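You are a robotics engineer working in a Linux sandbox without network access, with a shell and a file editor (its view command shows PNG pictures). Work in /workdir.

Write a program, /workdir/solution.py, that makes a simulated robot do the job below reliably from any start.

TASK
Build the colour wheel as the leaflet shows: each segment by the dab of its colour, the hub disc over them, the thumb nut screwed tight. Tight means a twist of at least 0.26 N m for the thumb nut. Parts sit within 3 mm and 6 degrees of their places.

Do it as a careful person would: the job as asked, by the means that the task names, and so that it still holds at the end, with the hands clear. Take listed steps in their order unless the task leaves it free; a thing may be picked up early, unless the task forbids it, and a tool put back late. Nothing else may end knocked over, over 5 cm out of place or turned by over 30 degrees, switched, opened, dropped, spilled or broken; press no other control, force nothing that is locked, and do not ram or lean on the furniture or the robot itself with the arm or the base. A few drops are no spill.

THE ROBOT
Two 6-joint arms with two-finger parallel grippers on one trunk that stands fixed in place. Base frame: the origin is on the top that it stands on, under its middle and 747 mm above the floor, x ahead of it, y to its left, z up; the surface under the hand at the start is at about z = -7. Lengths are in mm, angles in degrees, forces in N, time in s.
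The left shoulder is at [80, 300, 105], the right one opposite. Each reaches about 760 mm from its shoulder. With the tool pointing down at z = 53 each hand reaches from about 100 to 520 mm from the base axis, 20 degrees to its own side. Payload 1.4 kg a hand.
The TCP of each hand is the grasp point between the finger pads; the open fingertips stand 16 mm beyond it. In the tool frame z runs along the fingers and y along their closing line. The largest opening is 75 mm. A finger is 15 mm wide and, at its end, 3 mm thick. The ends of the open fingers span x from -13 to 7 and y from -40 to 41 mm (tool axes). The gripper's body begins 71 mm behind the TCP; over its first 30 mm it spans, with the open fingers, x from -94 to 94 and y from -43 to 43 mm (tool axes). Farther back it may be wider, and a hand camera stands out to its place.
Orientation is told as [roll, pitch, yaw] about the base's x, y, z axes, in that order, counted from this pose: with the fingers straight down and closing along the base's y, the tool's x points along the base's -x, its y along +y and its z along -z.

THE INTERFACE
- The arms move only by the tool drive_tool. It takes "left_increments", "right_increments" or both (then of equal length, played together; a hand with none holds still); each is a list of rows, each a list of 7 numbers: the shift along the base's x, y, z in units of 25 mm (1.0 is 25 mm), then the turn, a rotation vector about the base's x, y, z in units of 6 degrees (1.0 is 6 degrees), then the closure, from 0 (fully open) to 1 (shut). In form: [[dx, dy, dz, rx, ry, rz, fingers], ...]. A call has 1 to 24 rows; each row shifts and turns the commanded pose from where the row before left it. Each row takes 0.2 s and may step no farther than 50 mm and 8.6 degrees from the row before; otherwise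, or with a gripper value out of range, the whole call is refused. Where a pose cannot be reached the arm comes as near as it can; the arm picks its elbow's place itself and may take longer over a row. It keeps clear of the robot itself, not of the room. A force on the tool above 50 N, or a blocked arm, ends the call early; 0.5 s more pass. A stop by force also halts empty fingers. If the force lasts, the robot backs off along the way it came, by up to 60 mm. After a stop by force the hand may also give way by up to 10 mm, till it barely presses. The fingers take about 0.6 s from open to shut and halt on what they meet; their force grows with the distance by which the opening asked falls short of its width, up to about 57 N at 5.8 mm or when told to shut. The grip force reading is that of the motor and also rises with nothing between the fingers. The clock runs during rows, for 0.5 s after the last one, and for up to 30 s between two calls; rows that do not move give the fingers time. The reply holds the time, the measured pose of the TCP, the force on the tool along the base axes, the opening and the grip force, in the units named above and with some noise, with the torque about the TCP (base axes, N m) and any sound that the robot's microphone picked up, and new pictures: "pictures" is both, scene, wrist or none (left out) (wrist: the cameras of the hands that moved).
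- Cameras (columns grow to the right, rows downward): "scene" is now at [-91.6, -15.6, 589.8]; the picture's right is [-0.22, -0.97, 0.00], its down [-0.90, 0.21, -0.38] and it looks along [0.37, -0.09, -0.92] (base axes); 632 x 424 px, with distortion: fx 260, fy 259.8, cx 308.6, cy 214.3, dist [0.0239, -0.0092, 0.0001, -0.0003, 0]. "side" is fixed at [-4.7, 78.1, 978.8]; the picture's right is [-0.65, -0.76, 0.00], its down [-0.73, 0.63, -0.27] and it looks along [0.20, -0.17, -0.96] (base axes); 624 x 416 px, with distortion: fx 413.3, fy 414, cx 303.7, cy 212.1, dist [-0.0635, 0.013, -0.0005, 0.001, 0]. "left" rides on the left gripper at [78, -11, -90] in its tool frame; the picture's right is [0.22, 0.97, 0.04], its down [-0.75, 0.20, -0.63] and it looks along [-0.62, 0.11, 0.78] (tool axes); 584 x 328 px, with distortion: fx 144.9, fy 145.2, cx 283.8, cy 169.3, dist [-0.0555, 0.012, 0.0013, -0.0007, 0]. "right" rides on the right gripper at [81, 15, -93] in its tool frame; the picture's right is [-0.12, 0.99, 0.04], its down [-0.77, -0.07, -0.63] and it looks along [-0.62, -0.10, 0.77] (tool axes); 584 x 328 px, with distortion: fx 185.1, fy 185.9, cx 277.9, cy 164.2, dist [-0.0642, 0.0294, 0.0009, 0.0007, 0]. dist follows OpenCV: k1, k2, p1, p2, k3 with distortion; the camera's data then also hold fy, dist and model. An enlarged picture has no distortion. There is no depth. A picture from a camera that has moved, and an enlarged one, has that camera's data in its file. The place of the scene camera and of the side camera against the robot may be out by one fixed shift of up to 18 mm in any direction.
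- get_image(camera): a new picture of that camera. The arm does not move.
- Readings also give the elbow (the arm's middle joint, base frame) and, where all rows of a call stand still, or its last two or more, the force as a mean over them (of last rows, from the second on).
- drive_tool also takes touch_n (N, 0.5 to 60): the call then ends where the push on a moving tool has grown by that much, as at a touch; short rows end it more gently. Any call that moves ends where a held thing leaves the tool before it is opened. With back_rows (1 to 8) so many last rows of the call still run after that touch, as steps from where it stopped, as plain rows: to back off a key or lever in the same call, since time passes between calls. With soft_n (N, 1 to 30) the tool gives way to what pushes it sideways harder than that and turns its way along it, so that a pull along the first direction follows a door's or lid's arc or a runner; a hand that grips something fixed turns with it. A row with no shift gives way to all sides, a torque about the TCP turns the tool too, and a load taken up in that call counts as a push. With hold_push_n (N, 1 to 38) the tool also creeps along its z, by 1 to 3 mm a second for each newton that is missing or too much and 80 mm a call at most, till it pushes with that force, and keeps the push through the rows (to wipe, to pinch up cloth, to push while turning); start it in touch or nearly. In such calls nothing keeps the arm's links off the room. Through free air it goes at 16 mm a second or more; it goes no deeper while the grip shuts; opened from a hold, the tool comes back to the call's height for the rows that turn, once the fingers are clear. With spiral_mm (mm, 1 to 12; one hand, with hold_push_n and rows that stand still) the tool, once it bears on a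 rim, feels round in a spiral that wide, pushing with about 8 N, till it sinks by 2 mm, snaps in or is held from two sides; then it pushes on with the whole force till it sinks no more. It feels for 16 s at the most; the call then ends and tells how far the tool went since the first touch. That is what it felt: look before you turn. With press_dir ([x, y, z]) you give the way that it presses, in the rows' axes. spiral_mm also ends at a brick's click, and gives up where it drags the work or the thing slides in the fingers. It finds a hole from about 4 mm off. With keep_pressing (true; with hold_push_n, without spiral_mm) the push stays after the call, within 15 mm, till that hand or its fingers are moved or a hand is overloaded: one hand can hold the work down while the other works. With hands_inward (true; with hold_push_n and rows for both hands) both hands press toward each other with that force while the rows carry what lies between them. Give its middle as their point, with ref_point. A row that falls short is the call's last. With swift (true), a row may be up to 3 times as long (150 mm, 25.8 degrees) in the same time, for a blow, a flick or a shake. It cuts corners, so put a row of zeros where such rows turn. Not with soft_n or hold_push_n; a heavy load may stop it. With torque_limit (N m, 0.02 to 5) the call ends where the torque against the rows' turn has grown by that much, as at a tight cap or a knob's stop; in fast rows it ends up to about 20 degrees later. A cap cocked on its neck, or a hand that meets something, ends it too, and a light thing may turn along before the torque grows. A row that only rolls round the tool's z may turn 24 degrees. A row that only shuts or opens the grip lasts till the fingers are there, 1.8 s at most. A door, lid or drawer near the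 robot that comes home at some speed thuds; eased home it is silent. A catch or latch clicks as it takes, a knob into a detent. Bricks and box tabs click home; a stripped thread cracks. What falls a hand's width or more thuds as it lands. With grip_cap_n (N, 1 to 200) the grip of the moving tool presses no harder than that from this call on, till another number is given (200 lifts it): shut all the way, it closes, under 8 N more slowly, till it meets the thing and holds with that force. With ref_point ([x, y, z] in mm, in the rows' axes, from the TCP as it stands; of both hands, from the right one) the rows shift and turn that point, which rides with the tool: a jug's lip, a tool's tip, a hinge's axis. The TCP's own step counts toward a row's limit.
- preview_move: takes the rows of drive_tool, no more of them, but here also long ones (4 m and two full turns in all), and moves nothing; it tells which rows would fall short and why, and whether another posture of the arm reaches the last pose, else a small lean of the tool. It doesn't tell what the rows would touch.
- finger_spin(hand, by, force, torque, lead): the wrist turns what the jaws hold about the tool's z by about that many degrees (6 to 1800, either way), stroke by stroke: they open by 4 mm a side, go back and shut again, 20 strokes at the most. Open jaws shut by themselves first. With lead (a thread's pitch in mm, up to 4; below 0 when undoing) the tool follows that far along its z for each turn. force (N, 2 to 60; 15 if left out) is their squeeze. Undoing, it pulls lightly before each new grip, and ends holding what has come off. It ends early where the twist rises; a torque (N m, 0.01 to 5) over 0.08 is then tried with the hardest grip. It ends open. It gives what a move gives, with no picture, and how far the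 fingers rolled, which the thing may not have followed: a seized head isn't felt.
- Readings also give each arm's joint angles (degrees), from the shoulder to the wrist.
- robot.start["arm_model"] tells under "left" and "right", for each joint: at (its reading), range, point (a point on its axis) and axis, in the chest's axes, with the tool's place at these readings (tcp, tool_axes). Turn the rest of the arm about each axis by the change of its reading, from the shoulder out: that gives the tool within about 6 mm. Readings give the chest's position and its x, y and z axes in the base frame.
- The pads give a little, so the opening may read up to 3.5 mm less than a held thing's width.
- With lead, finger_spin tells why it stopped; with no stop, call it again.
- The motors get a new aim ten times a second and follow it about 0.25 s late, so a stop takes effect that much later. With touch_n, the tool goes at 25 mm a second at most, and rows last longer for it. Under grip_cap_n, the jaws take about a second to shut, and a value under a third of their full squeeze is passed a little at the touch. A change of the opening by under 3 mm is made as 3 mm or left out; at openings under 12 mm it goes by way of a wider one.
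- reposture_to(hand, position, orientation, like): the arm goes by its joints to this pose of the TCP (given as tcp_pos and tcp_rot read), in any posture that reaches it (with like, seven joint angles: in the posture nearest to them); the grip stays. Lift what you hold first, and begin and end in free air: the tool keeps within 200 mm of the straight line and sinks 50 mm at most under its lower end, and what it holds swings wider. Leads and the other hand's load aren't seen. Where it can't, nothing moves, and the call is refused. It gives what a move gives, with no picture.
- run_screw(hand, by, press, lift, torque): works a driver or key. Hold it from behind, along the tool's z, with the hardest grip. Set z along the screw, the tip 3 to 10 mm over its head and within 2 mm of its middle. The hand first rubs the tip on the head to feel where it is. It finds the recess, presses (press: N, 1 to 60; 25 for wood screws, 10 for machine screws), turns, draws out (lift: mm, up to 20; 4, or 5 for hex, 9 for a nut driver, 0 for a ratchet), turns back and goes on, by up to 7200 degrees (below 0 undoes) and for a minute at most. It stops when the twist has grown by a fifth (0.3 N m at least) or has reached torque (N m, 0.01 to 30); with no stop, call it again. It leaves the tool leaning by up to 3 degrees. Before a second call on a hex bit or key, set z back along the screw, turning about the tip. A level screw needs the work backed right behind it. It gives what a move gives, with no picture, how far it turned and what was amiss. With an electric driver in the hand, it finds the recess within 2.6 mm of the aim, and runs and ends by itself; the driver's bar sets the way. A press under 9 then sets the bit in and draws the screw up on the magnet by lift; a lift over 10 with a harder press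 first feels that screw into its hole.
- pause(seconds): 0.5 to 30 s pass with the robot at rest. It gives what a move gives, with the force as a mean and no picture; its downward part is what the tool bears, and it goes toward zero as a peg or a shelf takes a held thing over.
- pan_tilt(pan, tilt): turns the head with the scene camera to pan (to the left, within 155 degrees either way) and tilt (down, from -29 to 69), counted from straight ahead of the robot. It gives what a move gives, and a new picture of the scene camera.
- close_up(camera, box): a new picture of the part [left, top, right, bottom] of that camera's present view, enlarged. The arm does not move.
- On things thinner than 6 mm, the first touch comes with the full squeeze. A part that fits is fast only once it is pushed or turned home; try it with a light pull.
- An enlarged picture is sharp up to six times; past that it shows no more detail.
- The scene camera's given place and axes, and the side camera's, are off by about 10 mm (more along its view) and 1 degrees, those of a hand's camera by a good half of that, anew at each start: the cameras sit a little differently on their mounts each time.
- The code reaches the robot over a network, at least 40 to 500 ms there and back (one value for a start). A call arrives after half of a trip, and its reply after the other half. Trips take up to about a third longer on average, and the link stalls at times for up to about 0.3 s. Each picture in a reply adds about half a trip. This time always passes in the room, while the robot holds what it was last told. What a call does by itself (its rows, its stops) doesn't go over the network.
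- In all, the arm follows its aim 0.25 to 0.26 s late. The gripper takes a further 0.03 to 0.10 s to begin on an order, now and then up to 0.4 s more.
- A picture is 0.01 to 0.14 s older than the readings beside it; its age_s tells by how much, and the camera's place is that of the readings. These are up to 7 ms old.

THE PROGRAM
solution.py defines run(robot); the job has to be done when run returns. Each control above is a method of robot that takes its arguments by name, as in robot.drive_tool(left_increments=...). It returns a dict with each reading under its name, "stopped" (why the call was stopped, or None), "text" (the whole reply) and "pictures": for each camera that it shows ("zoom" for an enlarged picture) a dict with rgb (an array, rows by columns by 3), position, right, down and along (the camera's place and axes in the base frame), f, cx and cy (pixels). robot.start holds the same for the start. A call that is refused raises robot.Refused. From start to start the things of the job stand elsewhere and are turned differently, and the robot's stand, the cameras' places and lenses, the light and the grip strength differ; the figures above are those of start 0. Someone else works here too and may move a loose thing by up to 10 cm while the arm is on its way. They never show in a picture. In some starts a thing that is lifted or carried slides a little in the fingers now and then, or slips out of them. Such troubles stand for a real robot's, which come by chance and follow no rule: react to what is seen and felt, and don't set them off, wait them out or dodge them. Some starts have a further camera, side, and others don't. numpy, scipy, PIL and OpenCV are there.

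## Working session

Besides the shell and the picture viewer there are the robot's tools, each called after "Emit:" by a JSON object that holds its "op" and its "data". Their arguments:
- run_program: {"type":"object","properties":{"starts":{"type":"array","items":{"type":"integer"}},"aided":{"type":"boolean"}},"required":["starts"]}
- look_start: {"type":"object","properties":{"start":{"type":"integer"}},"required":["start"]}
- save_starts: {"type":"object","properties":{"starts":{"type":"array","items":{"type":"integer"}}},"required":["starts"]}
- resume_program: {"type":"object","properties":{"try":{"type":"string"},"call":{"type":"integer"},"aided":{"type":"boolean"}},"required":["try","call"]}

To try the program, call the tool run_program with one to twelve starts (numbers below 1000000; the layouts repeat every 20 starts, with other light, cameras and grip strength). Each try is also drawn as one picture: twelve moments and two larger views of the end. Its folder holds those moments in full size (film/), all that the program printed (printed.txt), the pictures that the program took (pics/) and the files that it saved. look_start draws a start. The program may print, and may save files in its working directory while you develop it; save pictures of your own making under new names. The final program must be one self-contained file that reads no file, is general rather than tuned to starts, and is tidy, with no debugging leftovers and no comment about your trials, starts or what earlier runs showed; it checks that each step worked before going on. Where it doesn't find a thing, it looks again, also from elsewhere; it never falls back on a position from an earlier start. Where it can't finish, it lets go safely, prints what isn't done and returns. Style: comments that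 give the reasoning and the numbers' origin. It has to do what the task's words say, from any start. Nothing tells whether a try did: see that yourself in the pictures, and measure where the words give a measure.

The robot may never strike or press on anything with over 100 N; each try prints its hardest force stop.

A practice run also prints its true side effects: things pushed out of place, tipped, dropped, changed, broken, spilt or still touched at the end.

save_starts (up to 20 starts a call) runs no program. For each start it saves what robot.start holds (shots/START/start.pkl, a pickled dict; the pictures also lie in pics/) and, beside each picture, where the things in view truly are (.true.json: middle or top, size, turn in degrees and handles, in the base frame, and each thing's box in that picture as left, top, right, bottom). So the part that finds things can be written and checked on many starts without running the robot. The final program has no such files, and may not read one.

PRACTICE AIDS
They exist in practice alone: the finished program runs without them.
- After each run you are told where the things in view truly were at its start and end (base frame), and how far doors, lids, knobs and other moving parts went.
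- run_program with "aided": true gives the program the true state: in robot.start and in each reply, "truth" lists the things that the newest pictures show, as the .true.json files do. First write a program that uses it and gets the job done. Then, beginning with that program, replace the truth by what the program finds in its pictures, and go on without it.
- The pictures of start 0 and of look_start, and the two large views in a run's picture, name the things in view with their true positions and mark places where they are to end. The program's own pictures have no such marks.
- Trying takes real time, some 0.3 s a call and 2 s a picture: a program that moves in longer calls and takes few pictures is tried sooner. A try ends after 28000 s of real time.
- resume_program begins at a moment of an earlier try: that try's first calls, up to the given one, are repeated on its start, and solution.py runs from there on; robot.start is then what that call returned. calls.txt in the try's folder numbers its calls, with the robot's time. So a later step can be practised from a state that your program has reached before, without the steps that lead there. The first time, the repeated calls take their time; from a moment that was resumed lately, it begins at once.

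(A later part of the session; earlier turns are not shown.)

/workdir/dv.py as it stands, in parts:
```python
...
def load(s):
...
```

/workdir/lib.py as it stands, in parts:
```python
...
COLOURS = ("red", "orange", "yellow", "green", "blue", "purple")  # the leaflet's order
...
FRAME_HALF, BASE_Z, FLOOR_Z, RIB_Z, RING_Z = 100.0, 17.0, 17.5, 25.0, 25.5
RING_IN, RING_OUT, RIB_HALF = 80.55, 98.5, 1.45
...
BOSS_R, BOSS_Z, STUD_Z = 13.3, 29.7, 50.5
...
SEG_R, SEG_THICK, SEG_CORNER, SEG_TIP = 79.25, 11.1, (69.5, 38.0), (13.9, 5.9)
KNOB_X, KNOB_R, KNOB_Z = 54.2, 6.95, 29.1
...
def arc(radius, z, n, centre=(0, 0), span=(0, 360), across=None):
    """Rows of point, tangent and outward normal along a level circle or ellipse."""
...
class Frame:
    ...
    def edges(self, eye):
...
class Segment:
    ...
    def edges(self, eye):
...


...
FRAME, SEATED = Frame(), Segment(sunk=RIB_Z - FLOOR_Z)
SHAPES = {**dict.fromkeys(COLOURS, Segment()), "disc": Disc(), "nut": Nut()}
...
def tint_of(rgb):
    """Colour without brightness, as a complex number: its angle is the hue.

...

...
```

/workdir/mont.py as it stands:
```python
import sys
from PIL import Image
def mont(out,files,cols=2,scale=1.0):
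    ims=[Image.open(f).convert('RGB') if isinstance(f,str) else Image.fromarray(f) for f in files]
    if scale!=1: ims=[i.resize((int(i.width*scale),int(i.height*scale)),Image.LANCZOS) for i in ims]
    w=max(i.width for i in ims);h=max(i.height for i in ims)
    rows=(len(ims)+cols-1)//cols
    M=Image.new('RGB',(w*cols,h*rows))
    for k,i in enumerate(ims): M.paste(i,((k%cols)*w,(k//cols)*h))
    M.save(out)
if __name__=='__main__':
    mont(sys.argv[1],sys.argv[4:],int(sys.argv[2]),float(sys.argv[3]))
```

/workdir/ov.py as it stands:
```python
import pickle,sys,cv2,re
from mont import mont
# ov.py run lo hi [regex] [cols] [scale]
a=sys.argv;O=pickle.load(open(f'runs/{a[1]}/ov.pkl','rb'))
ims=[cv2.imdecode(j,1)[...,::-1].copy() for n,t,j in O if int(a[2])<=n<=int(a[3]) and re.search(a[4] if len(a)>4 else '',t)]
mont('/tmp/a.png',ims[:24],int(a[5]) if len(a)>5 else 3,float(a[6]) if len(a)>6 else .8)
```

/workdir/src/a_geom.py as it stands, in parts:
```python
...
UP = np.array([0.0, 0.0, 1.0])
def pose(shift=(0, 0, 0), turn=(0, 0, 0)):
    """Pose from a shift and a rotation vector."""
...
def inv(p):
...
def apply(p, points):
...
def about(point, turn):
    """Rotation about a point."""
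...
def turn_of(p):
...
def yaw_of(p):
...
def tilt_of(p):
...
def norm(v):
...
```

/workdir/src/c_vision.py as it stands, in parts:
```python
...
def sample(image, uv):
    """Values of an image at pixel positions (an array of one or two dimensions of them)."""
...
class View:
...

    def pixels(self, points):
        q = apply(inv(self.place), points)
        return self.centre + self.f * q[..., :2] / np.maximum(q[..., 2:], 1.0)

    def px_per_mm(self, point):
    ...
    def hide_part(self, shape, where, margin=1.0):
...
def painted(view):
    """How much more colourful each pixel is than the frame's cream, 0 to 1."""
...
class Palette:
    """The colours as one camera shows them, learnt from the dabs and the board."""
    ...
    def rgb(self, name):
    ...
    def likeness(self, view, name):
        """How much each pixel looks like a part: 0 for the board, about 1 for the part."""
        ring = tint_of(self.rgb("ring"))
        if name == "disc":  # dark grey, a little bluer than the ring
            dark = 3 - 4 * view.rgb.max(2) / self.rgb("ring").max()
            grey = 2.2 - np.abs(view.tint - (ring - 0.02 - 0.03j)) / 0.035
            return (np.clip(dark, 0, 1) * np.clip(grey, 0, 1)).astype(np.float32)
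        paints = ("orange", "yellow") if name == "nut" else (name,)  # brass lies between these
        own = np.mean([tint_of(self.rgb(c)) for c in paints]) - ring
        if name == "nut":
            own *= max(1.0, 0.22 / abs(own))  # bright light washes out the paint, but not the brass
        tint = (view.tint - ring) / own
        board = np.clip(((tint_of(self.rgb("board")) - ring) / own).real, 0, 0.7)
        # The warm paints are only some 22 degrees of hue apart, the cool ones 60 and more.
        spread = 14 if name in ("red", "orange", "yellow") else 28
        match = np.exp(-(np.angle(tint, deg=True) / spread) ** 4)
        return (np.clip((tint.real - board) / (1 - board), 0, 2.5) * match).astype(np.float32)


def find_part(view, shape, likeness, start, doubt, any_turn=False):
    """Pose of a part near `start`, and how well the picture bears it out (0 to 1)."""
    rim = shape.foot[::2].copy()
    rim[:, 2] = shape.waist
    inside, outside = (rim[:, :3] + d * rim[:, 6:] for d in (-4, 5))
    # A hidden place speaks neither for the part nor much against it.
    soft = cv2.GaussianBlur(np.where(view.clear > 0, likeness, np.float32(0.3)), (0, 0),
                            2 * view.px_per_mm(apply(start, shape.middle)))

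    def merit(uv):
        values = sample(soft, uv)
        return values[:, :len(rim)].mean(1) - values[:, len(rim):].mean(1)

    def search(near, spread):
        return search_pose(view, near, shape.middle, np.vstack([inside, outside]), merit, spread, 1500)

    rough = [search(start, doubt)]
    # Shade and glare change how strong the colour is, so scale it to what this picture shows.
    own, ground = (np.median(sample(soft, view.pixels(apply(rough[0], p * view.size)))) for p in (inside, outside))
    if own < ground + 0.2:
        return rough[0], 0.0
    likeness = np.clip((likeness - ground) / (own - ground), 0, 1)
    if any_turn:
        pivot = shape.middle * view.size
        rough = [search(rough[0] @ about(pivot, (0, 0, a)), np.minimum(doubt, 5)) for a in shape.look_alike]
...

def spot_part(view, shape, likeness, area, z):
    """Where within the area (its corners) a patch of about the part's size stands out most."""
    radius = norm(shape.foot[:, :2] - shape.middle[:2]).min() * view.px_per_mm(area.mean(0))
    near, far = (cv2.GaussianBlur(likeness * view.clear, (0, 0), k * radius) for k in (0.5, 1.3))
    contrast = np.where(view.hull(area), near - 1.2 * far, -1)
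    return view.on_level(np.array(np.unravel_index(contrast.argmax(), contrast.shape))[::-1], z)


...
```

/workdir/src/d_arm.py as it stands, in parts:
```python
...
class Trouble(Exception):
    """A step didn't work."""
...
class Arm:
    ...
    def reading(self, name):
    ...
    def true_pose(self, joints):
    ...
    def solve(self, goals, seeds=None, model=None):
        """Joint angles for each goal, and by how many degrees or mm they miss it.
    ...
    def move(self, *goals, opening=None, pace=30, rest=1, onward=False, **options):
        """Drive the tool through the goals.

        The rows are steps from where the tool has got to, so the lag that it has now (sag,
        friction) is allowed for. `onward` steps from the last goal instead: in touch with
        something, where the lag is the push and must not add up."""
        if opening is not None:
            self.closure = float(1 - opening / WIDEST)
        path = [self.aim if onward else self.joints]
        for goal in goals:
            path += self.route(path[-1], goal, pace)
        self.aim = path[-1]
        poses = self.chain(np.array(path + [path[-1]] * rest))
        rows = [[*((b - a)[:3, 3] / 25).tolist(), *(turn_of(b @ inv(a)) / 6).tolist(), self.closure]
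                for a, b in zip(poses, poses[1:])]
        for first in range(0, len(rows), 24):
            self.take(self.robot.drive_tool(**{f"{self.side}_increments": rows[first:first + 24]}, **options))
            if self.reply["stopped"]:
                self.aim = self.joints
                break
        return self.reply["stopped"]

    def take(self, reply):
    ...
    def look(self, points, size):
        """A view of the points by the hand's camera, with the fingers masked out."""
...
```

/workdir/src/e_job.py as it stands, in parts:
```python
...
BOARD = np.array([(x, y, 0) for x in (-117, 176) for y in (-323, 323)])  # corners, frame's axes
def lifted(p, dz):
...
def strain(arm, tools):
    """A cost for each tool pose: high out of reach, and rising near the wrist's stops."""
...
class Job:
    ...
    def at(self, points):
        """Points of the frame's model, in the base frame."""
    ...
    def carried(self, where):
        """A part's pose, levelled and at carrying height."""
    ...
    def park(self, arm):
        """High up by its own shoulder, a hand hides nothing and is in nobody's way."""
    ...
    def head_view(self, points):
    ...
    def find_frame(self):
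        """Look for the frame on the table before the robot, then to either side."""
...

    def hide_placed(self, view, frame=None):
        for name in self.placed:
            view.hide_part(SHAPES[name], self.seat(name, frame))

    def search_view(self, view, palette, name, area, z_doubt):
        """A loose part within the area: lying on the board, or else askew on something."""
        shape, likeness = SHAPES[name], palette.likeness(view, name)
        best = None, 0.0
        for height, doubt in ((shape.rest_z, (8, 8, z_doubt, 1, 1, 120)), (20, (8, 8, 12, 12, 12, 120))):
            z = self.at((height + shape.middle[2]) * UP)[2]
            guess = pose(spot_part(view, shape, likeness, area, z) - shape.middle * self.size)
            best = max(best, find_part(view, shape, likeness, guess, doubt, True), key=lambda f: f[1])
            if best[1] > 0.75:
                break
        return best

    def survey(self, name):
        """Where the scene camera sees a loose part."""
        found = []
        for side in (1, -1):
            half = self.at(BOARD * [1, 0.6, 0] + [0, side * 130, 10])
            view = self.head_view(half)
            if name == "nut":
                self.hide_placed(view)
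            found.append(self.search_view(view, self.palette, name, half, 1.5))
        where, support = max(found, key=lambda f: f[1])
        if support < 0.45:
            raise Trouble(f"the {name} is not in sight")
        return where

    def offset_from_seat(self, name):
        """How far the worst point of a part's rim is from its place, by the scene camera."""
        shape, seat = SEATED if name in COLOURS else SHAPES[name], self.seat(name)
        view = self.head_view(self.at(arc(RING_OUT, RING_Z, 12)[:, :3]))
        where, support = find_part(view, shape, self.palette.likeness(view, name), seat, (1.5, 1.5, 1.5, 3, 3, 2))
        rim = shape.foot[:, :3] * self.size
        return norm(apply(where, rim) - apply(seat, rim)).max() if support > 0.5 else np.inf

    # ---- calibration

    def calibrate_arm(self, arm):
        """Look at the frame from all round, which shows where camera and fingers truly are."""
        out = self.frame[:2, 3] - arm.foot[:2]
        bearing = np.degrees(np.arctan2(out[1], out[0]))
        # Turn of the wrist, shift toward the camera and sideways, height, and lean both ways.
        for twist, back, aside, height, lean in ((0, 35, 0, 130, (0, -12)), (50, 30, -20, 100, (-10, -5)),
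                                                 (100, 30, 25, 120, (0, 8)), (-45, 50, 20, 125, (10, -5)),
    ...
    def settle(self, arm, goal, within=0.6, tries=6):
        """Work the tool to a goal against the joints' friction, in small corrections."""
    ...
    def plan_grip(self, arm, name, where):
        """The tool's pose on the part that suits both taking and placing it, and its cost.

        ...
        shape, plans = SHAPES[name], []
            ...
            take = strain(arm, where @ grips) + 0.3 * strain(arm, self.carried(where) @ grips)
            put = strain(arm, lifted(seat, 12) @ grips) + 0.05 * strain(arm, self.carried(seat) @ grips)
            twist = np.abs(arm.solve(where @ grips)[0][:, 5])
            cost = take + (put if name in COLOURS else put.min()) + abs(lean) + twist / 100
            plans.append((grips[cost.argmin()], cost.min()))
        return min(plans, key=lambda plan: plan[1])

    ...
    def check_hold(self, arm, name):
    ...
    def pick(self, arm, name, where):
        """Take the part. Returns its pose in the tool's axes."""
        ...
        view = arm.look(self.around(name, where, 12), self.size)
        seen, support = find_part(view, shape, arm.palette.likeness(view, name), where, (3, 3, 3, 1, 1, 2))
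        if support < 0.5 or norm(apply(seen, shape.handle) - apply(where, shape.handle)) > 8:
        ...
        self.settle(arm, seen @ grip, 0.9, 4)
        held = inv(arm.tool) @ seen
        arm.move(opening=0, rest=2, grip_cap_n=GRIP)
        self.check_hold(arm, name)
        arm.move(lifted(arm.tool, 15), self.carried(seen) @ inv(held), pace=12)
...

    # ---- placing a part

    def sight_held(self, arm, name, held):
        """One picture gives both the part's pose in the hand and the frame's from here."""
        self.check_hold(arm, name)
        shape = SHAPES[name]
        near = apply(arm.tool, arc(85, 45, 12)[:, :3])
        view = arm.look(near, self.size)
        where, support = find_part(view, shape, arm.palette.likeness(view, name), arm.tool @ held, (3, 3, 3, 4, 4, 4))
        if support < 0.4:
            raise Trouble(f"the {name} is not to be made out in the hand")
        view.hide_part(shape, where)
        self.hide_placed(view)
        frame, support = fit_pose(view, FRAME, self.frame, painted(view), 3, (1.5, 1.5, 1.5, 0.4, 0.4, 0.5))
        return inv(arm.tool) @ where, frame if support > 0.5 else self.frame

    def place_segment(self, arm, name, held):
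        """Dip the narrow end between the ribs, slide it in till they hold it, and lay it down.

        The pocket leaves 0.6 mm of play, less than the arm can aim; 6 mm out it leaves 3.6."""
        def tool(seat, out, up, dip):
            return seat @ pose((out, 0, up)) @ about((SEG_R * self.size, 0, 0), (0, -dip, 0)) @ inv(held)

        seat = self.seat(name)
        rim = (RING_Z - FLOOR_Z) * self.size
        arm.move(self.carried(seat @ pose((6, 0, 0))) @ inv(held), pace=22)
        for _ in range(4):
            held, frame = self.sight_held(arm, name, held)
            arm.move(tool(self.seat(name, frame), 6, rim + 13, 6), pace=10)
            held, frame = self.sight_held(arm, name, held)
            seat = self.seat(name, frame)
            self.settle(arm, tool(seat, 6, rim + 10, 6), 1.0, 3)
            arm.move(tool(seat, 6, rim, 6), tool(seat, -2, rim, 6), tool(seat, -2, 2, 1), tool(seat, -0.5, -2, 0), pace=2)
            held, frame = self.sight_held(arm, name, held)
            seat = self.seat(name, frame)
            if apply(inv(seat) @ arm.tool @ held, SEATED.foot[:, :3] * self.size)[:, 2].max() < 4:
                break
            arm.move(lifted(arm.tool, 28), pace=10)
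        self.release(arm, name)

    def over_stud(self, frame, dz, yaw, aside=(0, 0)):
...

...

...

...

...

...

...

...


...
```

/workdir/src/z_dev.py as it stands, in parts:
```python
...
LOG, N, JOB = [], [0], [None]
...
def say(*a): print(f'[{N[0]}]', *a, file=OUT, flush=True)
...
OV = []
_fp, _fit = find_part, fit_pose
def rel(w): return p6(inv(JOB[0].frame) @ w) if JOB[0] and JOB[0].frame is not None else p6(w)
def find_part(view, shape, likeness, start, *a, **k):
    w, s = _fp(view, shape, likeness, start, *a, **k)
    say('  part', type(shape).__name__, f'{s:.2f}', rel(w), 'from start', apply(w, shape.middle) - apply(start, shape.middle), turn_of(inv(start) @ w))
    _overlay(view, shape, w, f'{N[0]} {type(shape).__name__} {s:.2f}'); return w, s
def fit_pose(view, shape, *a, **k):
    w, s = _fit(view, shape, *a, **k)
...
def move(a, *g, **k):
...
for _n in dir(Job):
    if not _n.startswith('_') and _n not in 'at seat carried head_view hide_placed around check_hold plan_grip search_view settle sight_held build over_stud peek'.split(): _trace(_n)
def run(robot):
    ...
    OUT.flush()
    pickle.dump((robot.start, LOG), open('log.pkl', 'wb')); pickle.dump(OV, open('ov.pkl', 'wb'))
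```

```bash
cd /workdir && sed -n '/place_segment purple/,$p' runs/007_start0/trace.txt | grep -E "part|frame" | cut -c1-130; rm /tmp/a.png; python3 ov.py 007_start0 178 217 'Seg' 4 .65
```

```text
[181]   part Segment 0.98 [ 2.2  4.8 66.1][-1.1 -0.7 60.3] from start [-0.6 -0.7  1.7] [-0.8  0.3  0.1]
[181]   frame 0.99 [-1.1  0.2  0.6][ 0.  -0.   0.1]
[183]   part Segment 0.94 [ 1.7  4.1 30.1][ 0.7 -2.6 59.4] from start [ 1.8 -0.6 -1.9] [-0.7  2.9 -0.8]
[183]   frame 0.94 [-0.1  0.6  0.6][-0.1 -0.1  0. ]
[187]   part Segment 0.96 [-0.   1.7 20.2][ 3.9  0.7 60.6] from start [-1.4  0.7  3.4] [ 3.8 -0.7  0.8]
[187]   frame 0.90 [-0.3  0.9  0.4][ 0.1 -0.   0.1]
[189]   part Segment 0.95 [-1.3  2.4 44.6][ 2.6 -1.9 60.4] from start [-0.5  0.2 -0.5] [-2.4 -1.7 -0.4]
[189]   frame 0.86 [-0.9  0.4  0.5][-0.  -0.   0.1]
[191]   part Segment 0.93 [ 3.4  6.1 30. ][ 2.9 -5.9 60.1] from start [-0.  -0.  -0.1] [-0.5 -0.5  0.2]
[191]   frame 0.81 [0.1 0.2 0. ][-0.  -0.  -0.1]
[195]   part Segment 0.84 [ 2.1  1.8 23.5][-0.3  0.8 59.6] from start [ 2.  -0.9 -2.5] [-0.2  2.6 -0.4]
[195]   frame 0.87 [-0.4  0.3 -0.1][-0.1 -0.   0.1]
[197]   part Segment 0.93 [-3.4  2.5 43.5][ 1.8  0.3 60.4] from start [-3.1  1.7  4. ] [ 1.1 -2.7  0.7]
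[197]   frame 0.85 [-0.8 -0.4  0.4][-0.1 -0.1  0.1]
[199]   part Segment 0.96 [ 4.4  3.9 28.3][ 1.  -5.3 59.8] from start [ 1.2 -0.7 -1.6] [-1.3  0.2 -0.2]
[199]   frame 0.87 [-0.1  0.6  0.6][ 0.  -0.1 -0. ]
[204]   part Segment 0.93 [-0.4  1.9 19.5][ 4.4 -0.7 60.7] from start [-0.4 -0.5  3.2] [ 2.8 -2.   0.7]
[204]   frame 0.89 [-0.7  0.7  0.3][-0.   0.   0.1]
[206]   part Segment 0.96 [-0.5  2.  40.9][ 1.2 -0.4 60. ] from start [ 0.3  0.5 -3. ] [-2.7  1.3 -0.8]
[206]   frame 0.88 [-0.6 -0.2  0.8][-0.1  0.   0.1]
[208]   part Segment 0.94 [ 3.7  5.1 33.6][ 2.5 -5.6 60.3] from start [ 0.  -0.  -0.1] [-0.1 -0.   0.1]
[208]   frame 0.92 [-0.1  0.1  0.3][ 0.  -0.1 -0.1]
[212]   part Segment 0.80 [ 1.   3.5 25.2][ 1.9  0.  60. ] from start [ 0.1  0.1 -0. ] [0.9 0.8 0. ]
[212]   frame 0.88 [-0.4  0.3 -0.1][-0.1 -0.   0.1]
[217]   part Segment 0.92 [-2.   0.7 20. ][-1.6  1.  58.6] from start [-1.3 -0.2  1.3] [-0.9  1.6 -1.4]
```

View /tmp/a.png

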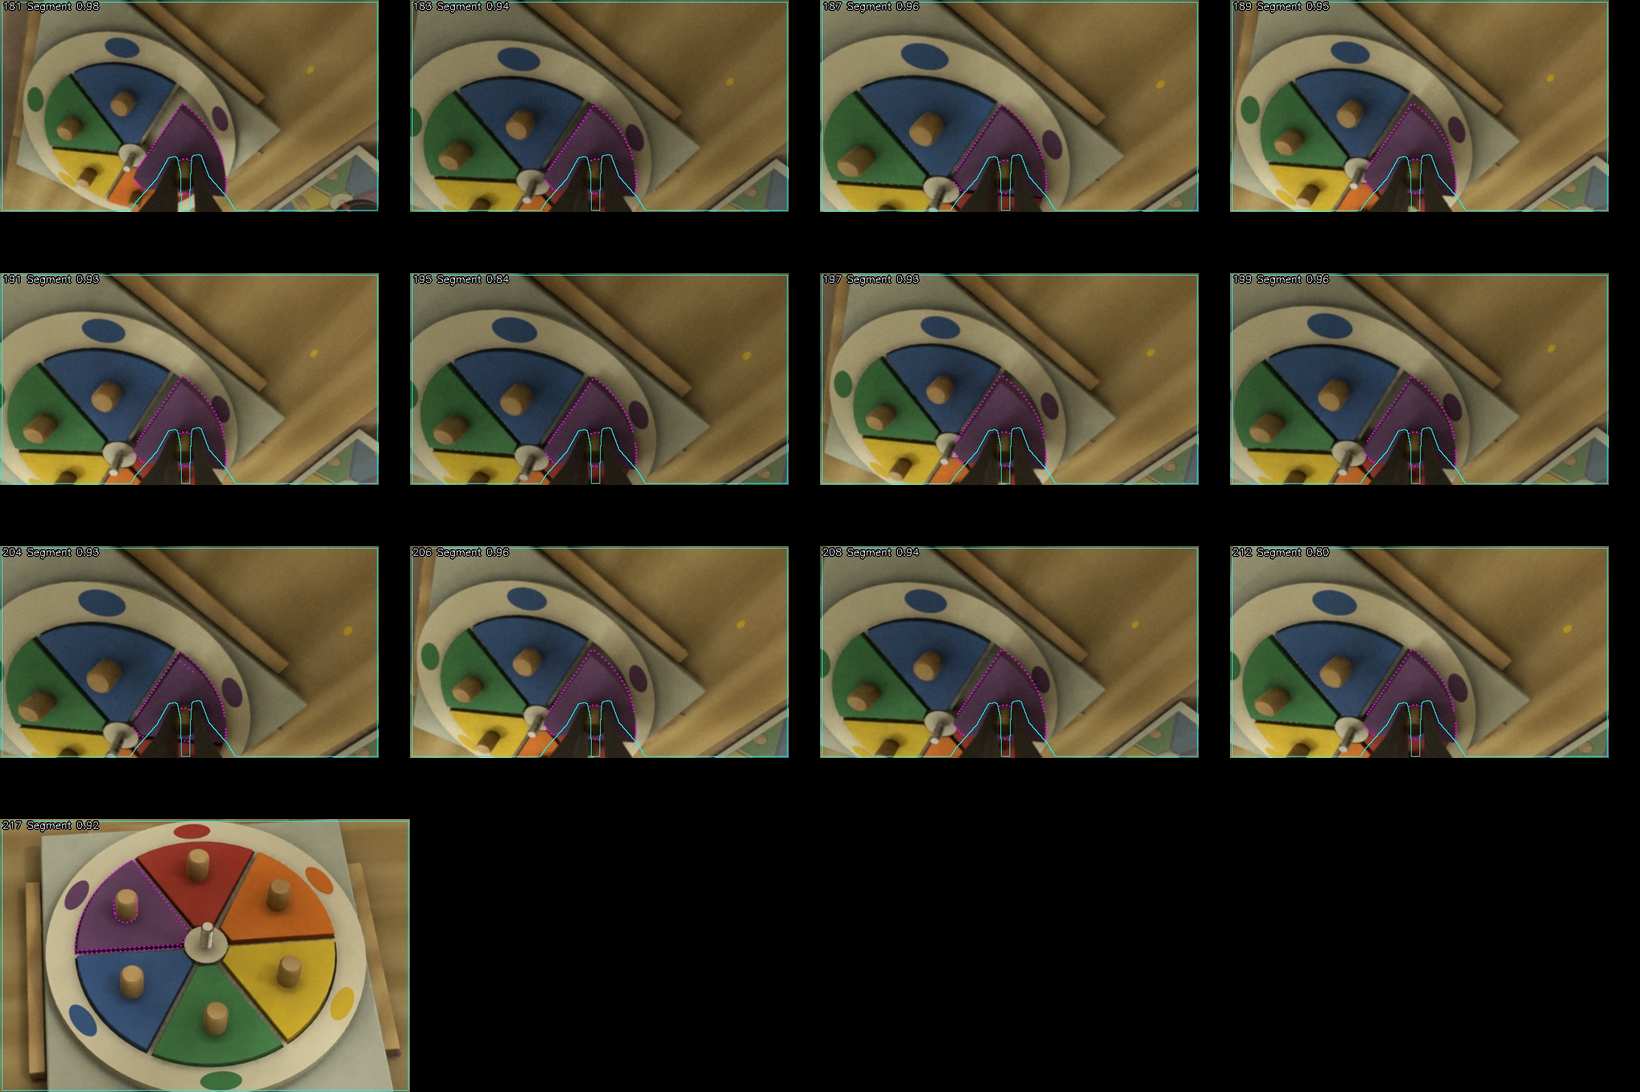

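```bash
cd /workdir && rm /tmp/a.png; python3 - <<'EOF'
from dv import *
st,L=pickle.load(open('runs/007_start0/log.pkl','rb'))
ims=[]
zs=[i+1 for i,l in enumerate(L) if l[0]=='close_up']
print([z for z in zs if 100<z<180])
for n in (181,183,[z for z in zs if z<115][-1],[z for z in zs if z<164][-1]):
    im=L[n-1][2]['pictures']['zoom']['rgb'][130:327,170:420].astype(np.float32)
    t=tint_of(cv2.GaussianBlur(im,(0,0),1))
    ims.append(np.vstack([(255*(im/255)**.5).astype(np.uint8),np.clip(np.dstack([128+t.real*500,128+t.imag*500,128-t.imag*500]),0,255).astype(np.uint8)]))
mont('/tmp/a.png',ims,4,1.5)
im=L[182][2]['pictures']['zoom']['rgb'];print(im[200,244:272].T)
EOF
```

```text
[102, 104, 109, 111, 116, 118, 120, 125, 127, 129, 133, 135, 137, 142, 147, 148, 149, 151, 153, 159, 161, 165, 169, 170, 171, 173, 175]
[[53 49 48 53 51 46 48 53 48 44 44 50 61 72 80 83 79 78 77 77 78 77 75 71 78 76 75 78]
 [49 45 47 50 50 43 45 46 40 33 29 32 39 48 55 57 54 54 53 51 50 53 51 47 50 49 51 54]
 [39 37 37 40 38 37 38 42 38 36 37 45 55 66 74 75 73 73 72 71 72 72 69 66 68 68 70 71]]
```

View /tmp/a.png

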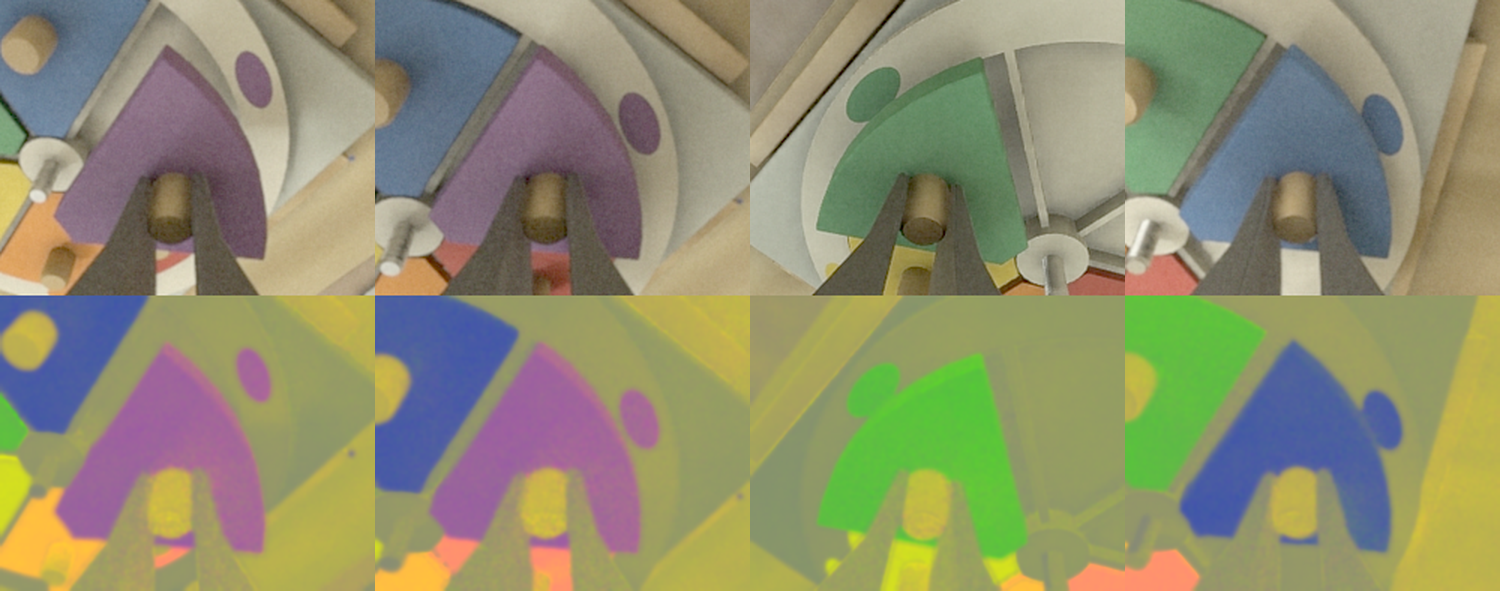

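```bash
cd /workdir && python3 - <<'EOF'
p='src/c_vision.py';s=open(p).read()
s=s.replace('''        # The warm paints are only some 22 degrees of hue apart, the cool ones 60 and more.
        spread = 14 if name in ("red", "orange", "yellow") else 28
''','''        # The warm paints are only some 22 degrees of hue apart. The cool ones are 65 apart,
        # and light off the wood turns the hue of their sides by 30.
        spread = 28 if name == "nut" else 14 if name in ("red", "orange", "yellow") else 42
''')
s=s.replace('''def find_part(view, shape, likeness, start, doubt, any_turn=False):
    """Pose of a part near `start`, and how well the picture bears it out (0 to 1)."""
''','''def find_part(view, shape, likeness, start, doubt, any_turn=False):
    """Pose of a part near `start`, and how well the picture bears it out (0 to 1).

    Unless it may be turned any way, a close fit to `start` is preferred to what a wider
    search finds, as long as the picture bears it out nearly as well."""
''')
a=s.index('    rough = [search(start, doubt)]');b=s.index('def spot_part')
s=s[:a]+'''    rough = search(start, doubt)
    # Shade and glare change how strong the colour is, so scale it to what this picture shows.
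    own, ground = (seen_values(rough, points) for points in (inside, outside))
    if min(len(own), len(ground)) < 0.4 * len(rim) or np.median(own) < np.median(ground) + 0.2:
        return rough, 0.0
    scaled = np.clip((likeness - np.median(ground)) / (np.median(own) - np.median(ground)), 0, 1)
    if not any_turn:
        near = fit_pose(view, shape, start, scaled, 1.5, np.divide(doubt, 6))
        far = fit_pose(view, shape, rough, scaled, 4, doubt, start)
        return far if far[1] > near[1] + 0.1 else near
    found, pivot = [], shape.middle * view.size
    for angle in shape.look_alike:
        guess = search(rough @ about(pivot, angle * UP), np.minimum(doubt, 5))
        found.append(fit_pose(view, shape, guess, scaled, 4, doubt, start @ about(pivot, yaw_of(inv(start) @ guess) * UP)))
    return max(found, key=lambda f: f[1])


'''+s[b:]
s=s.replace('''    def search(near, spread):''','''    def seen_values(where, points):
        uv = view.pixels(apply(where, points * view.size))
        return sample(likeness, uv)[sample(view.clear, uv) > 0.5]

    def search(near, spread):''')
s=s.replace('''    def pixels(self, points):''','''    def in_axes_of(self, thing):
        """The same view for poses that are given in the axes of a thing."""
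        other = copy.copy(self)
        other.place = inv(thing) @ self.place
        return other

    def pixels(self, points):''')
open(p,'w').write(s)
p='src/a_geom.py';s=open(p).read();open(p,'w').write('import copy\n\n'+s)

p='src/d_arm.py';s=open(p).read()
s=s.replace('''            if self.reply["stopped"]:
                self.aim = self.joints
                break
        return self.reply["stopped"]
''','''            stopped = self.reply["stopped"]
            if stopped or "out of reach" in self.reply["text"]:
                self.aim = self.joints  # the robot goes on from where the tool is
            if stopped and "torque grew" in stopped:
                return False
            if stopped:
                raise Trouble(stopped)
        return True
''').replace('''must not add up."""''','''must not add up.
        Returns False where a torque limit among the options ended the move."""''')
open(p,'w').write(s)

p='src/e_job.py';s=open(p).read()
a=s.index('    def offset_from_seat');b=s.index('    # ---- calibration')
s=s[:a]+'''    def is_seated(self, name):
        """Whether the scene camera shows the part's edges where they are in its place."""
        shape = SEATED if name in COLOURS else SHAPES[name]
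        view = self.head_view(self.at(arc(RING_OUT + 6, RING_Z, 12)[:, :3]))
        likeness = self.palette.likeness(view, name)
        seat = self.seat(name, self.frame_in(view, name, self.seat(name)))
        where, support = find_part(view, shape, likeness, seat, (3, 3, 3, 5, 5, 4))
        rim = np.vstack(shape.edges(apply(inv(seat), view.place[:3, 3]) / self.size))[:, :3] * self.size
        off = norm(view.pixels(apply(where, rim)) - view.pixels(apply(seat, rim))).max() / view.px_per_mm(seat[:3, 3])
        say('SEAT', name, round(off, 2), round(support, 2))
        return support > 0.5 and off < 2

    def frame_in(self, view, name, where):
        """The frame as this view shows it, round the parts on it: it has 1 mm of play on the board."""
        view = copy.copy(view)
        view.clear = view.clear.copy()
        view.hide_part(SHAPES[name], where)
        self.hide_placed(view)
        frame, support = fit_pose(view, FRAME, self.frame, painted(view), 3, (1.5, 1.5, 1.5, 0.4, 0.4, 0.7))
        return frame if support > 0.5 else self.frame

'''+s[b:]
s=s.replace('''    def hide_placed(self, view, frame=None):
        for name in self.placed:
            view.hide_part(SHAPES[name], self.seat(name, frame))''','''    def hide_placed(self, view):
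        for name in self.placed:
            view.hide_part(SHAPES[name], self.seat(name))''')
s=s.replace("(8, 8, z_doubt, 1, 1, 120)","(8, 8, z_doubt, 0.3, 0.3, 120)")
s=s.replace("half = self.at(BOARD * [1, 0.6, 0] + [0, side * 130, 10])\n            view = self.head_view(half)","half = self.at(BOARD * [1, 0.6, 0] + [0, side * 130, 10])\n            view = self.head_view(half + 0.15 * (half - half.mean(0)))")
s=s.replace('''            put = strain(arm, lifted(seat, 12) @ grips) + 0.05 * strain(arm, self.carried(seat) @ grips)
''','''            put = strain(arm, lifted(seat, 12) @ grips) + 0.05 * strain(arm, self.carried(seat) @ grips)
            if name == "nut":  # leaning is worth it where it gives longer strokes
                put += max(0, 150 - self.plan_stroke(arm, inv(grips[0]))[1]) / 4
''')
s=s.replace('''        seen, support = find_part(view, shape, arm.palette.likeness(view, name), where, (3, 3, 3, 1, 1, 2))''','''        seen, support = find_part(view, shape, arm.palette.likeness(view, name), where, (9, 9, 9, 1, 1, 6))''')
s=s.replace('''        held = inv(arm.tool) @ seen
''','''        held = inv(arm.tool) @ seen
        held[1, 3] -= apply(held, shape.handle * self.size)[1]  # the jaws will centre it
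''')
a=s.index('    # ---- placing a part')
s=s[:a]+'''    # ---- placing a part

    def sight_held(self, arm, name, held):
        """One picture gives both the part's pose in the hand and the frame's from here."""
        self.check_hold(arm, name)
        view = arm.look(apply(arm.tool, arc(85, 45, 12)[:, :3]), self.size)
        # Between flat pads a part can slide and turn, but not shift across them or tip against them.
        held, support = find_part(view.in_axes_of(arm.tool), SHAPES[name], arm.palette.likeness(view, name),
                                  held, (3, 1, 3, 0.3, 4, 4))
        if support < 0.4:
            raise Trouble(f"the {name} is not to be made out in the hand")
        return held, self.frame_in(view, name, arm.tool @ held)

    def place_segment(self, arm, name, held):
        """Dip the narrow end between the ribs, slide it in till they hold it, and lay it down.

        The pocket leaves 0.6 mm of play, less than the arm can aim; 6 mm out it leaves 3.6."""
        def tool(out, up, dip=0, aside=0):
            return seat @ pose((out, aside, up)) @ about((SEG_R * self.size, 0, 0), (0, -dip, 0)) @ inv(held)

        def is_down():
            say('DOWN', apply(inv(seat) @ arm.tool @ held, (KNOB_X * self.size, 0, 0))[2].round(1))
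            return apply(inv(seat) @ arm.tool @ held, (KNOB_X * self.size, 0, 0))[2] < 3

        seat, rim = self.seat(name), (RING_Z - FLOOR_Z) * self.size
        arm.move(self.carried(seat @ pose((6, 0, 0))) @ inv(held), pace=22)
        for attempt in range(3):
            if attempt:
                arm.move(lifted(arm.tool, 35), pace=8)
            held, frame = self.sight_held(arm, name, held)
            seat = self.seat(name, frame)
            arm.move(tool(6, rim + 14, 6), pace=10)
            held, frame = self.sight_held(arm, name, held)
            seat = self.seat(name, frame)
            self.settle(arm, tool(6, rim + 10, 6), 1.0, 3)
            arm.move(tool(6, rim, 6), tool(-2.5, rim, 6), tool(-2.5, 2, 1), tool(-0.5, -3), pace=2)
            for radius in (3, 5):  # on the rim: rub round in circles till it drops in
                if not is_down():
                    circle = [tool(x, -3, aside=y) for x, y in arc(radius, 0, 10)[:, :2]]
                    arm.move(*circle, tool(0, -3), pace=2, onward=True)
            if is_down():
                return

    def over_stud(self, frame, dz, yaw, aside=(0, 0)):
        """Pose of a part whose underside is dz above the stud's tip."""
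        return frame @ pose((*aside, STUD_Z * self.size + dz), yaw * UP)

    def plan_stroke(self, arm, held):
        """The longest clockwise turn that the arm can make over the stud: first yaw, and length."""
        yaws = np.arange(0, 360, 6)
        tools = np.array([self.over_stud(self.frame, 2, yaw) @ inv(held) for yaw in yaws])
        joints, miss = arm.solve(tools)
        best, run = [yaws[miss.argmin()]], []
        for i in np.roll(np.arange(len(yaws)), -np.argmax(miss + np.abs(joints[:, 5]))):
            run = run + [yaws[i]] if miss[i] < 0.3 and abs(joints[i, 5]) < 104 else []
            best = max(best, run, key=len)
        return best[-1], 6 * (len(best) - 1)

    def onto_stud(self, arm, name, held, yaw):
        """Lower the disc's or the nut's hole over the stud, and leave it pressing lightly."""
        def is_on():  # even the nut sinks by 5 mm before its thread takes
            say('DOWN', (inv(self.over_stud(frame, 0, yaw)) @ arm.tool @ held)[2, 3].round(1))
            return (inv(self.over_stud(frame, 0, yaw)) @ arm.tool @ held)[2, 3] < -2.7

        frame = self.frame
        for _ in range(4):
            for dz, pace in ((14, 22), (6, 6)):
                arm.move(self.over_stud(frame, dz, yaw) @ inv(held), pace=pace)
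                held, frame = self.sight_held(arm, name, held)
            self.settle(arm, self.over_stud(frame, 2.5, yaw) @ inv(held), 0.6, 6)
            arm.move(self.over_stud(frame, -8, yaw) @ inv(held), pace=1.5)
            for radius in (2.5, 4.5):  # on the tip: rub round in circles till it drops on
                if not is_on():
                    spots = [*arc(radius, 0, 10)[:, :2], (0, 0)]
                    arm.move(*[self.over_stud(frame, -8, yaw, s) @ inv(held) for s in spots], pace=2, onward=True)
            if is_on():
                return held, frame
            arm.move(lifted(arm.tool, 20), pace=6)
        raise Trouble(f"the {name} doesn't go onto the stud")

    def place_disc(self, arm, name, held):
        first, length = self.plan_stroke(arm, held)
        yaw = first - length / 2
        held, frame = self.onto_stud(arm, name, held, yaw)
        arm.move(self.over_stud(frame, (BOSS_Z - STUD_Z) * self.size + 1.5, yaw) @ inv(held), pace=2, onward=True)

    def screw_nut(self, arm, name, held):
        """Run the nut down in strokes about the stud's true axis, then tighten it by the torque."""
        def sweep(begin, end):
            angles = np.linspace(begin, end, int(abs(end - begin) / 7.8) + 2)[1:]
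            sunk = [NUT_LEAD_IN + PITCH * min(turned + a, THREAD_TURNS * 360) / 360 for a in angles]
            return [self.over_stud(frame, -dz - push, first - a) @ inv(held) for a, dz in zip(angles, sunk)]

        first, length = self.plan_stroke(arm, held)
        held, frame = self.onto_stud(arm, name, held, first)
        turned, push, idle = 0.0, 3.0, []
        while turned < (THREAD_TURNS + 4) * 360:
            if arm.move(*sweep(0, length), onward=True, torque_limit=0.3):
                idle.append(arm.reading("wrist_torque")[2])
            angle = (first - yaw_of(inv(frame) @ arm.true_pose(arm.aim) @ held) + 60) % 360 - 60
            twists = []
            while angle < length - 4 and len(twists) < 16:
                arm.move(*sweep(angle, angle + 3.5), onward=True, rest=2, grip_cap_n=200)
                angle += 3.5
                twists.append(arm.reading("wrist_torque")[2] - max(0, np.median(idle or [0])))
                say('TWIST', round(turned + angle), np.round(twists[-1], 2))
                if len(twists) > 1 and min(twists[-2:]) > TIGHT:
                    return
            self.check_hold(arm, name)
            arm.move(opening=SHAPES[name].width + 14, onward=True)
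            push = 0.0
            arm.move(*sweep(angle, 0), onward=True, rest=0)
            turned += angle
            self.settle(arm, sweep(0, 0)[0], 1.5, 2)
            arm.move(opening=0, grip_cap_n=GRIP)
        raise Trouble("the nut turns but doesn't come tight")

    def release(self, arm, name):
        arm.move(opening=SHAPES[name].width + 14, rest=2)
        arm.move(lifted(arm.tool, 45), pace=12, rest=0)

    def fit_part(self, name):
        place = {"disc": self.place_disc, "nut": self.screw_nut}.get(name, self.place_segment)
        for _ in range(5):
            where = self.survey(name)
            arm = min(self.arms, key=lambda a: self.plan_grip(a, name, where)[1] + norm(where[:2, 3] - a.foot[:2]) / 10)
            try:
                place(arm, name, self.pick(arm, name, where))
            except Trouble as trouble:
                print(trouble)
            self.release(arm, name)
            self.park(arm)
            if self.is_seated(name):
                self.placed.append(name)
                return
        raise Trouble(f"the {name} doesn't come to sit in its place")

    def build(self):
        for arm in self.arms:
            self.park(arm)
        self.find_frame()
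        for arm in self.arms:
            self.calibrate_arm(arm)
            self.park(arm)
        for name in SHAPES:
            self.fit_part(name)


GRIP = 40
PITCH, NUT_LEAD_IN, THREAD_TURNS, TIGHT = 1.25, 5.0, 5.7, 0.42


def run(robot):
    Job(robot).build()
'''
open(p,'w').write(s)

p='src/z_dev.py';s=open(p).read()
s=s.replace('''    w, s = _fp(view, shape, likeness, start, *a, **k)
''','''    w, s = _fp(view, shape, likeness, start, *a, **k)
    FP.append(dict(n=N[0], place=view.place, size=view.size, clear=np.packbits(view.clear > 0), name=LK[0], pal=LK[1], sunk=getattr(shape, 'sunk', 0), start=start, a=a, k=k, out=(w, s)))
    ref = np.linalg.norm(view.place[:3, 3]) < 150
''').replace("f'{s:.2f}', rel(w), 'from start'","f'{s:.2f}', f'held {apply(w, shape.handle * view.size)}' if ref else rel(w), 'from start'").replace("turn_of(inv(start) @ w))","turn_of(w @ inv(start)))")
s=s.replace("OV = []\n","""OV, FP, LK = [], [], [0, 0]
_lk = Palette.likeness
def likeness(p, view, name):
    LK[:] = name, {k: [p.rgb(k)] for k in p.samples}; return _lk(p, view, name)
Palette.likeness = likeness
""").replace("pickle.dump(OV, open('ov.pkl', 'wb'))","pickle.dump(OV, open('ov.pkl', 'wb')); pickle.dump(FP, open('fp.pkl', 'wb'))").replace("over_stud peek","over_stud plan_stroke frame_in")
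open(p,'w').write(s)
EOF
sh build.sh dev; python3 t6.py | cut -c1-250 | head -4; cat > t9.py <<'EOF'
from dv import *
import types,time,json,glob
NM={**{c+' segment':c for c in COLOURS},'hub disc':'disc','thumb nut':'nut'}
for s in range(20):
    st=pickle.load(open(f'shots/{s}/start.pkl','rb'));T={}
    for f in glob.glob(f'shots/{s}/pics/*.true.json'):
        d=json.load(open(f));T.update({t['name']:t for t in (d if isinstance(d,list) else d['things'])})
    j=Job(types.SimpleNamespace(start=st));f=T['colour wheel frame'];z=f['foot_top_z'][0]+8;j.frame=pose([*f['centre'][:2],z],(f['yaw']+90)*UP);o=[]
    for k,n in NM.items():
        if k not in T:continue
        w=pose([*T[k]['centre'][:2],z+SHAPES[n].rest_z],(T[k]['yaw']+90)*UP)@pose((-46.6*(n in COLOURS),0,0))
        pl=[(a,*j.plan_grip(a,n,w)) for a in j.arms];a,g,c=min(pl,key=lambda p:p[2]+norm(w[:2,3]-p[0].foot[:2])/10)
        o.append(f'{n[0]}:{a.side[0]}{tilt_of(g):.0f}/{c:.0f}'+(f' stroke {j.plan_stroke(a,inv(g))[1]}' if n=='nut' else ''))
    print(s,f['centre'][:2],*o)
EOF
python3 t9.py; df -h /workdir | tail -1
```

```text
4 1.00(0.4,-1) 0.96(0) 0.77(1.6,3) 1.00(0) 0.96(2.1,-1) 0.99(1) 1.00(1.1,0) 0.96(2) 1.00(1.3,0) 1.00(1) 0.95(1.7,-0) 1.00(2) 1.00(1.6,-0) 1.00(0) 1.00(1.6,-0) 0.81(-0) 1.8
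10 1.00(2.8,-0) 1.00(-2) 1.00(2.4,-0) 0.99(-2) 0.78(1.2,-0) 0.97(3) 0.99(0.1,-0) 1.00(3) 0.99(1.4,-0) 1.00(2) 0.92(2.2,-1) 1.00(-1) 0.85(2.3,0) 1.00(0) 1.00(2.0,-0) 0.11(-0) 1.8
12 1.00(2.4,-1) 0.96(-1) 1.00(2.0,-1) 1.00(-1) 1.00(0.8,-0) 1.00(-1) 1.00(1.3,-0) 1.00(-2) 1.00(0.8,-0) 0.96(-1) 1.00(2.0,0) 1.00(-0) 0.98(1.7,0) 0.87(0) 1.00(1.4,0) 0.96(-0) 1.9
13 1.00(1.1,0) 1.00(2) 0.93(1.9,0) 1.00(0) 1.00(1.3,-0) 0.97(1) 0.95(2.1,0) 1.00(-0) 0.92(1.3,1) 1.00(0) 0.93(1.7,0) 1.00(2) 0.85(2.2,0) 0.07(-0) 1.00(1.0,0) 0.85(-0) 1.8
0 [238.0, -54.0] r:l0/0 o:r0/0 y:l0/1 g:l0/0 b:r0/0 p:r0/0 d:l0/0 n:r0/0 stroke 216
1 [309.0, -78.0] r:l12/18 o:r0/0 y:r0/0 g:l6/7 b:l0/0 p:r0/0 d:l6/12 n:r0/0 stroke 216
2 [309.0, 40.0] r:l0/0 o:l0/0 y:r0/0 g:r0/1 b:r0/5 p:l0/0 d:l0/0 n:r6/7 stroke 210
3 [316.0, -33.0] r:r0/1 o:l6/17 y:l0/5 g:r0/0 b:l0/0 p:r0/1 d:l0/0 n:r0/0 stroke 216
4 [326.0, -57.0] r:l12/16 o:l18/19 y:r0/1 g:r0/0 b:l0/0 p:r0/1 d:l6/7 n:r0/0 stroke 216
5 [293.0, 8.0] r:l0/1 o:l0/1 y:l0/1 g:r0/1 b:r0/0 p:r0/3 d:l0/0 n:r0/0 stroke 216
6 [265.0, -38.0] r:l0/2 o:r0/0 y:r0/0 g:l0/0 b:l0/0 p:r0/0 d:l0/0 n:r0/0 stroke 216
7 [286.0, 21.0] r:r0/1 o:r0/0 y:l0/0 g:l0/0 b:l0/0 p:r0/4 d:l0/0 n:r0/0 stroke 210
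8 [273.0, 46.0] r:l0/0 o:l0/0 y:l0/0 g:r0/0 b:r0/3 p:r6/11 d:l0/0 n:r6/6 stroke 210
9 [313.0, 52.0] r:r6/12 o:l0/0 y:r0/0 g:l0/0 b:r12/13 p:l0/0 d:l0/0 n:r12/12 stroke 186
10 [265.0, -17.0] r:l0/0 o:l0/2 y:r0/0 g:r0/0 b:r0/0 p:l0/0 d:l0/0 n:r0/0 stroke 216
11 [289.0, 0.0] r:l0/0 o:r0/0 y:l0/1 g:l0/0 b:r0/1 p:r0/2 d:l0/0 n:r0/0 stroke 210
12 [300.0, -5.0] r:l0/1 o:l0/3 y:r0/0 g:r0/1 b:r0/1 p:l0/0 d:l0/0 n:r0/0 stroke 216
13 [308.0, 56.0] r:r6/10 o:l0/0 y:r0/0 g:l0/0 b:l0/0 p:r12/19 d:l0/0 n:r6/11 stroke 210
14 [285.0, -22.0] r:l0/2 o:r0/0 y:l0/0 g:r0/0 b:r0/1 p:l0/0 d:l0/0 n:r0/0 stroke 216
15 [284.0, -32.0] r:r0/0 o:r0/0 y:l0/1 g:l0/0 b:l0/1 p:r0/1 d:l0/0 n:r0/0 stroke 216
16 [289.0, -23.0] r:l0/2 o:l0/4 y:r0/0 g:r0/0 b:l0/0 p:r0/1 d:l0/0 n:r0/0 stroke 216
17 [293.0, -73.0] r:r0/1 o:l18/18 y:l6/11 g:r0/1 b:l0/0 p:r0/0 d:l0/6 n:r0/0 stroke 216
18 [301.0, 82.0] r:r12/18 o:l0/0 y:r0/2 g:r0/1 b:l0/0 p:l0/0 d:l0/0 n:r12/12 stroke 156
19 [329.0, -44.0] r:r0/0 o:l18/19 y:l0/7 g:r0/0 b:r0/1 p:l0/6 d:l0/4 n:r0/0 stroke 210
/dev/vda        252G  2.1G   80G   3% /
```

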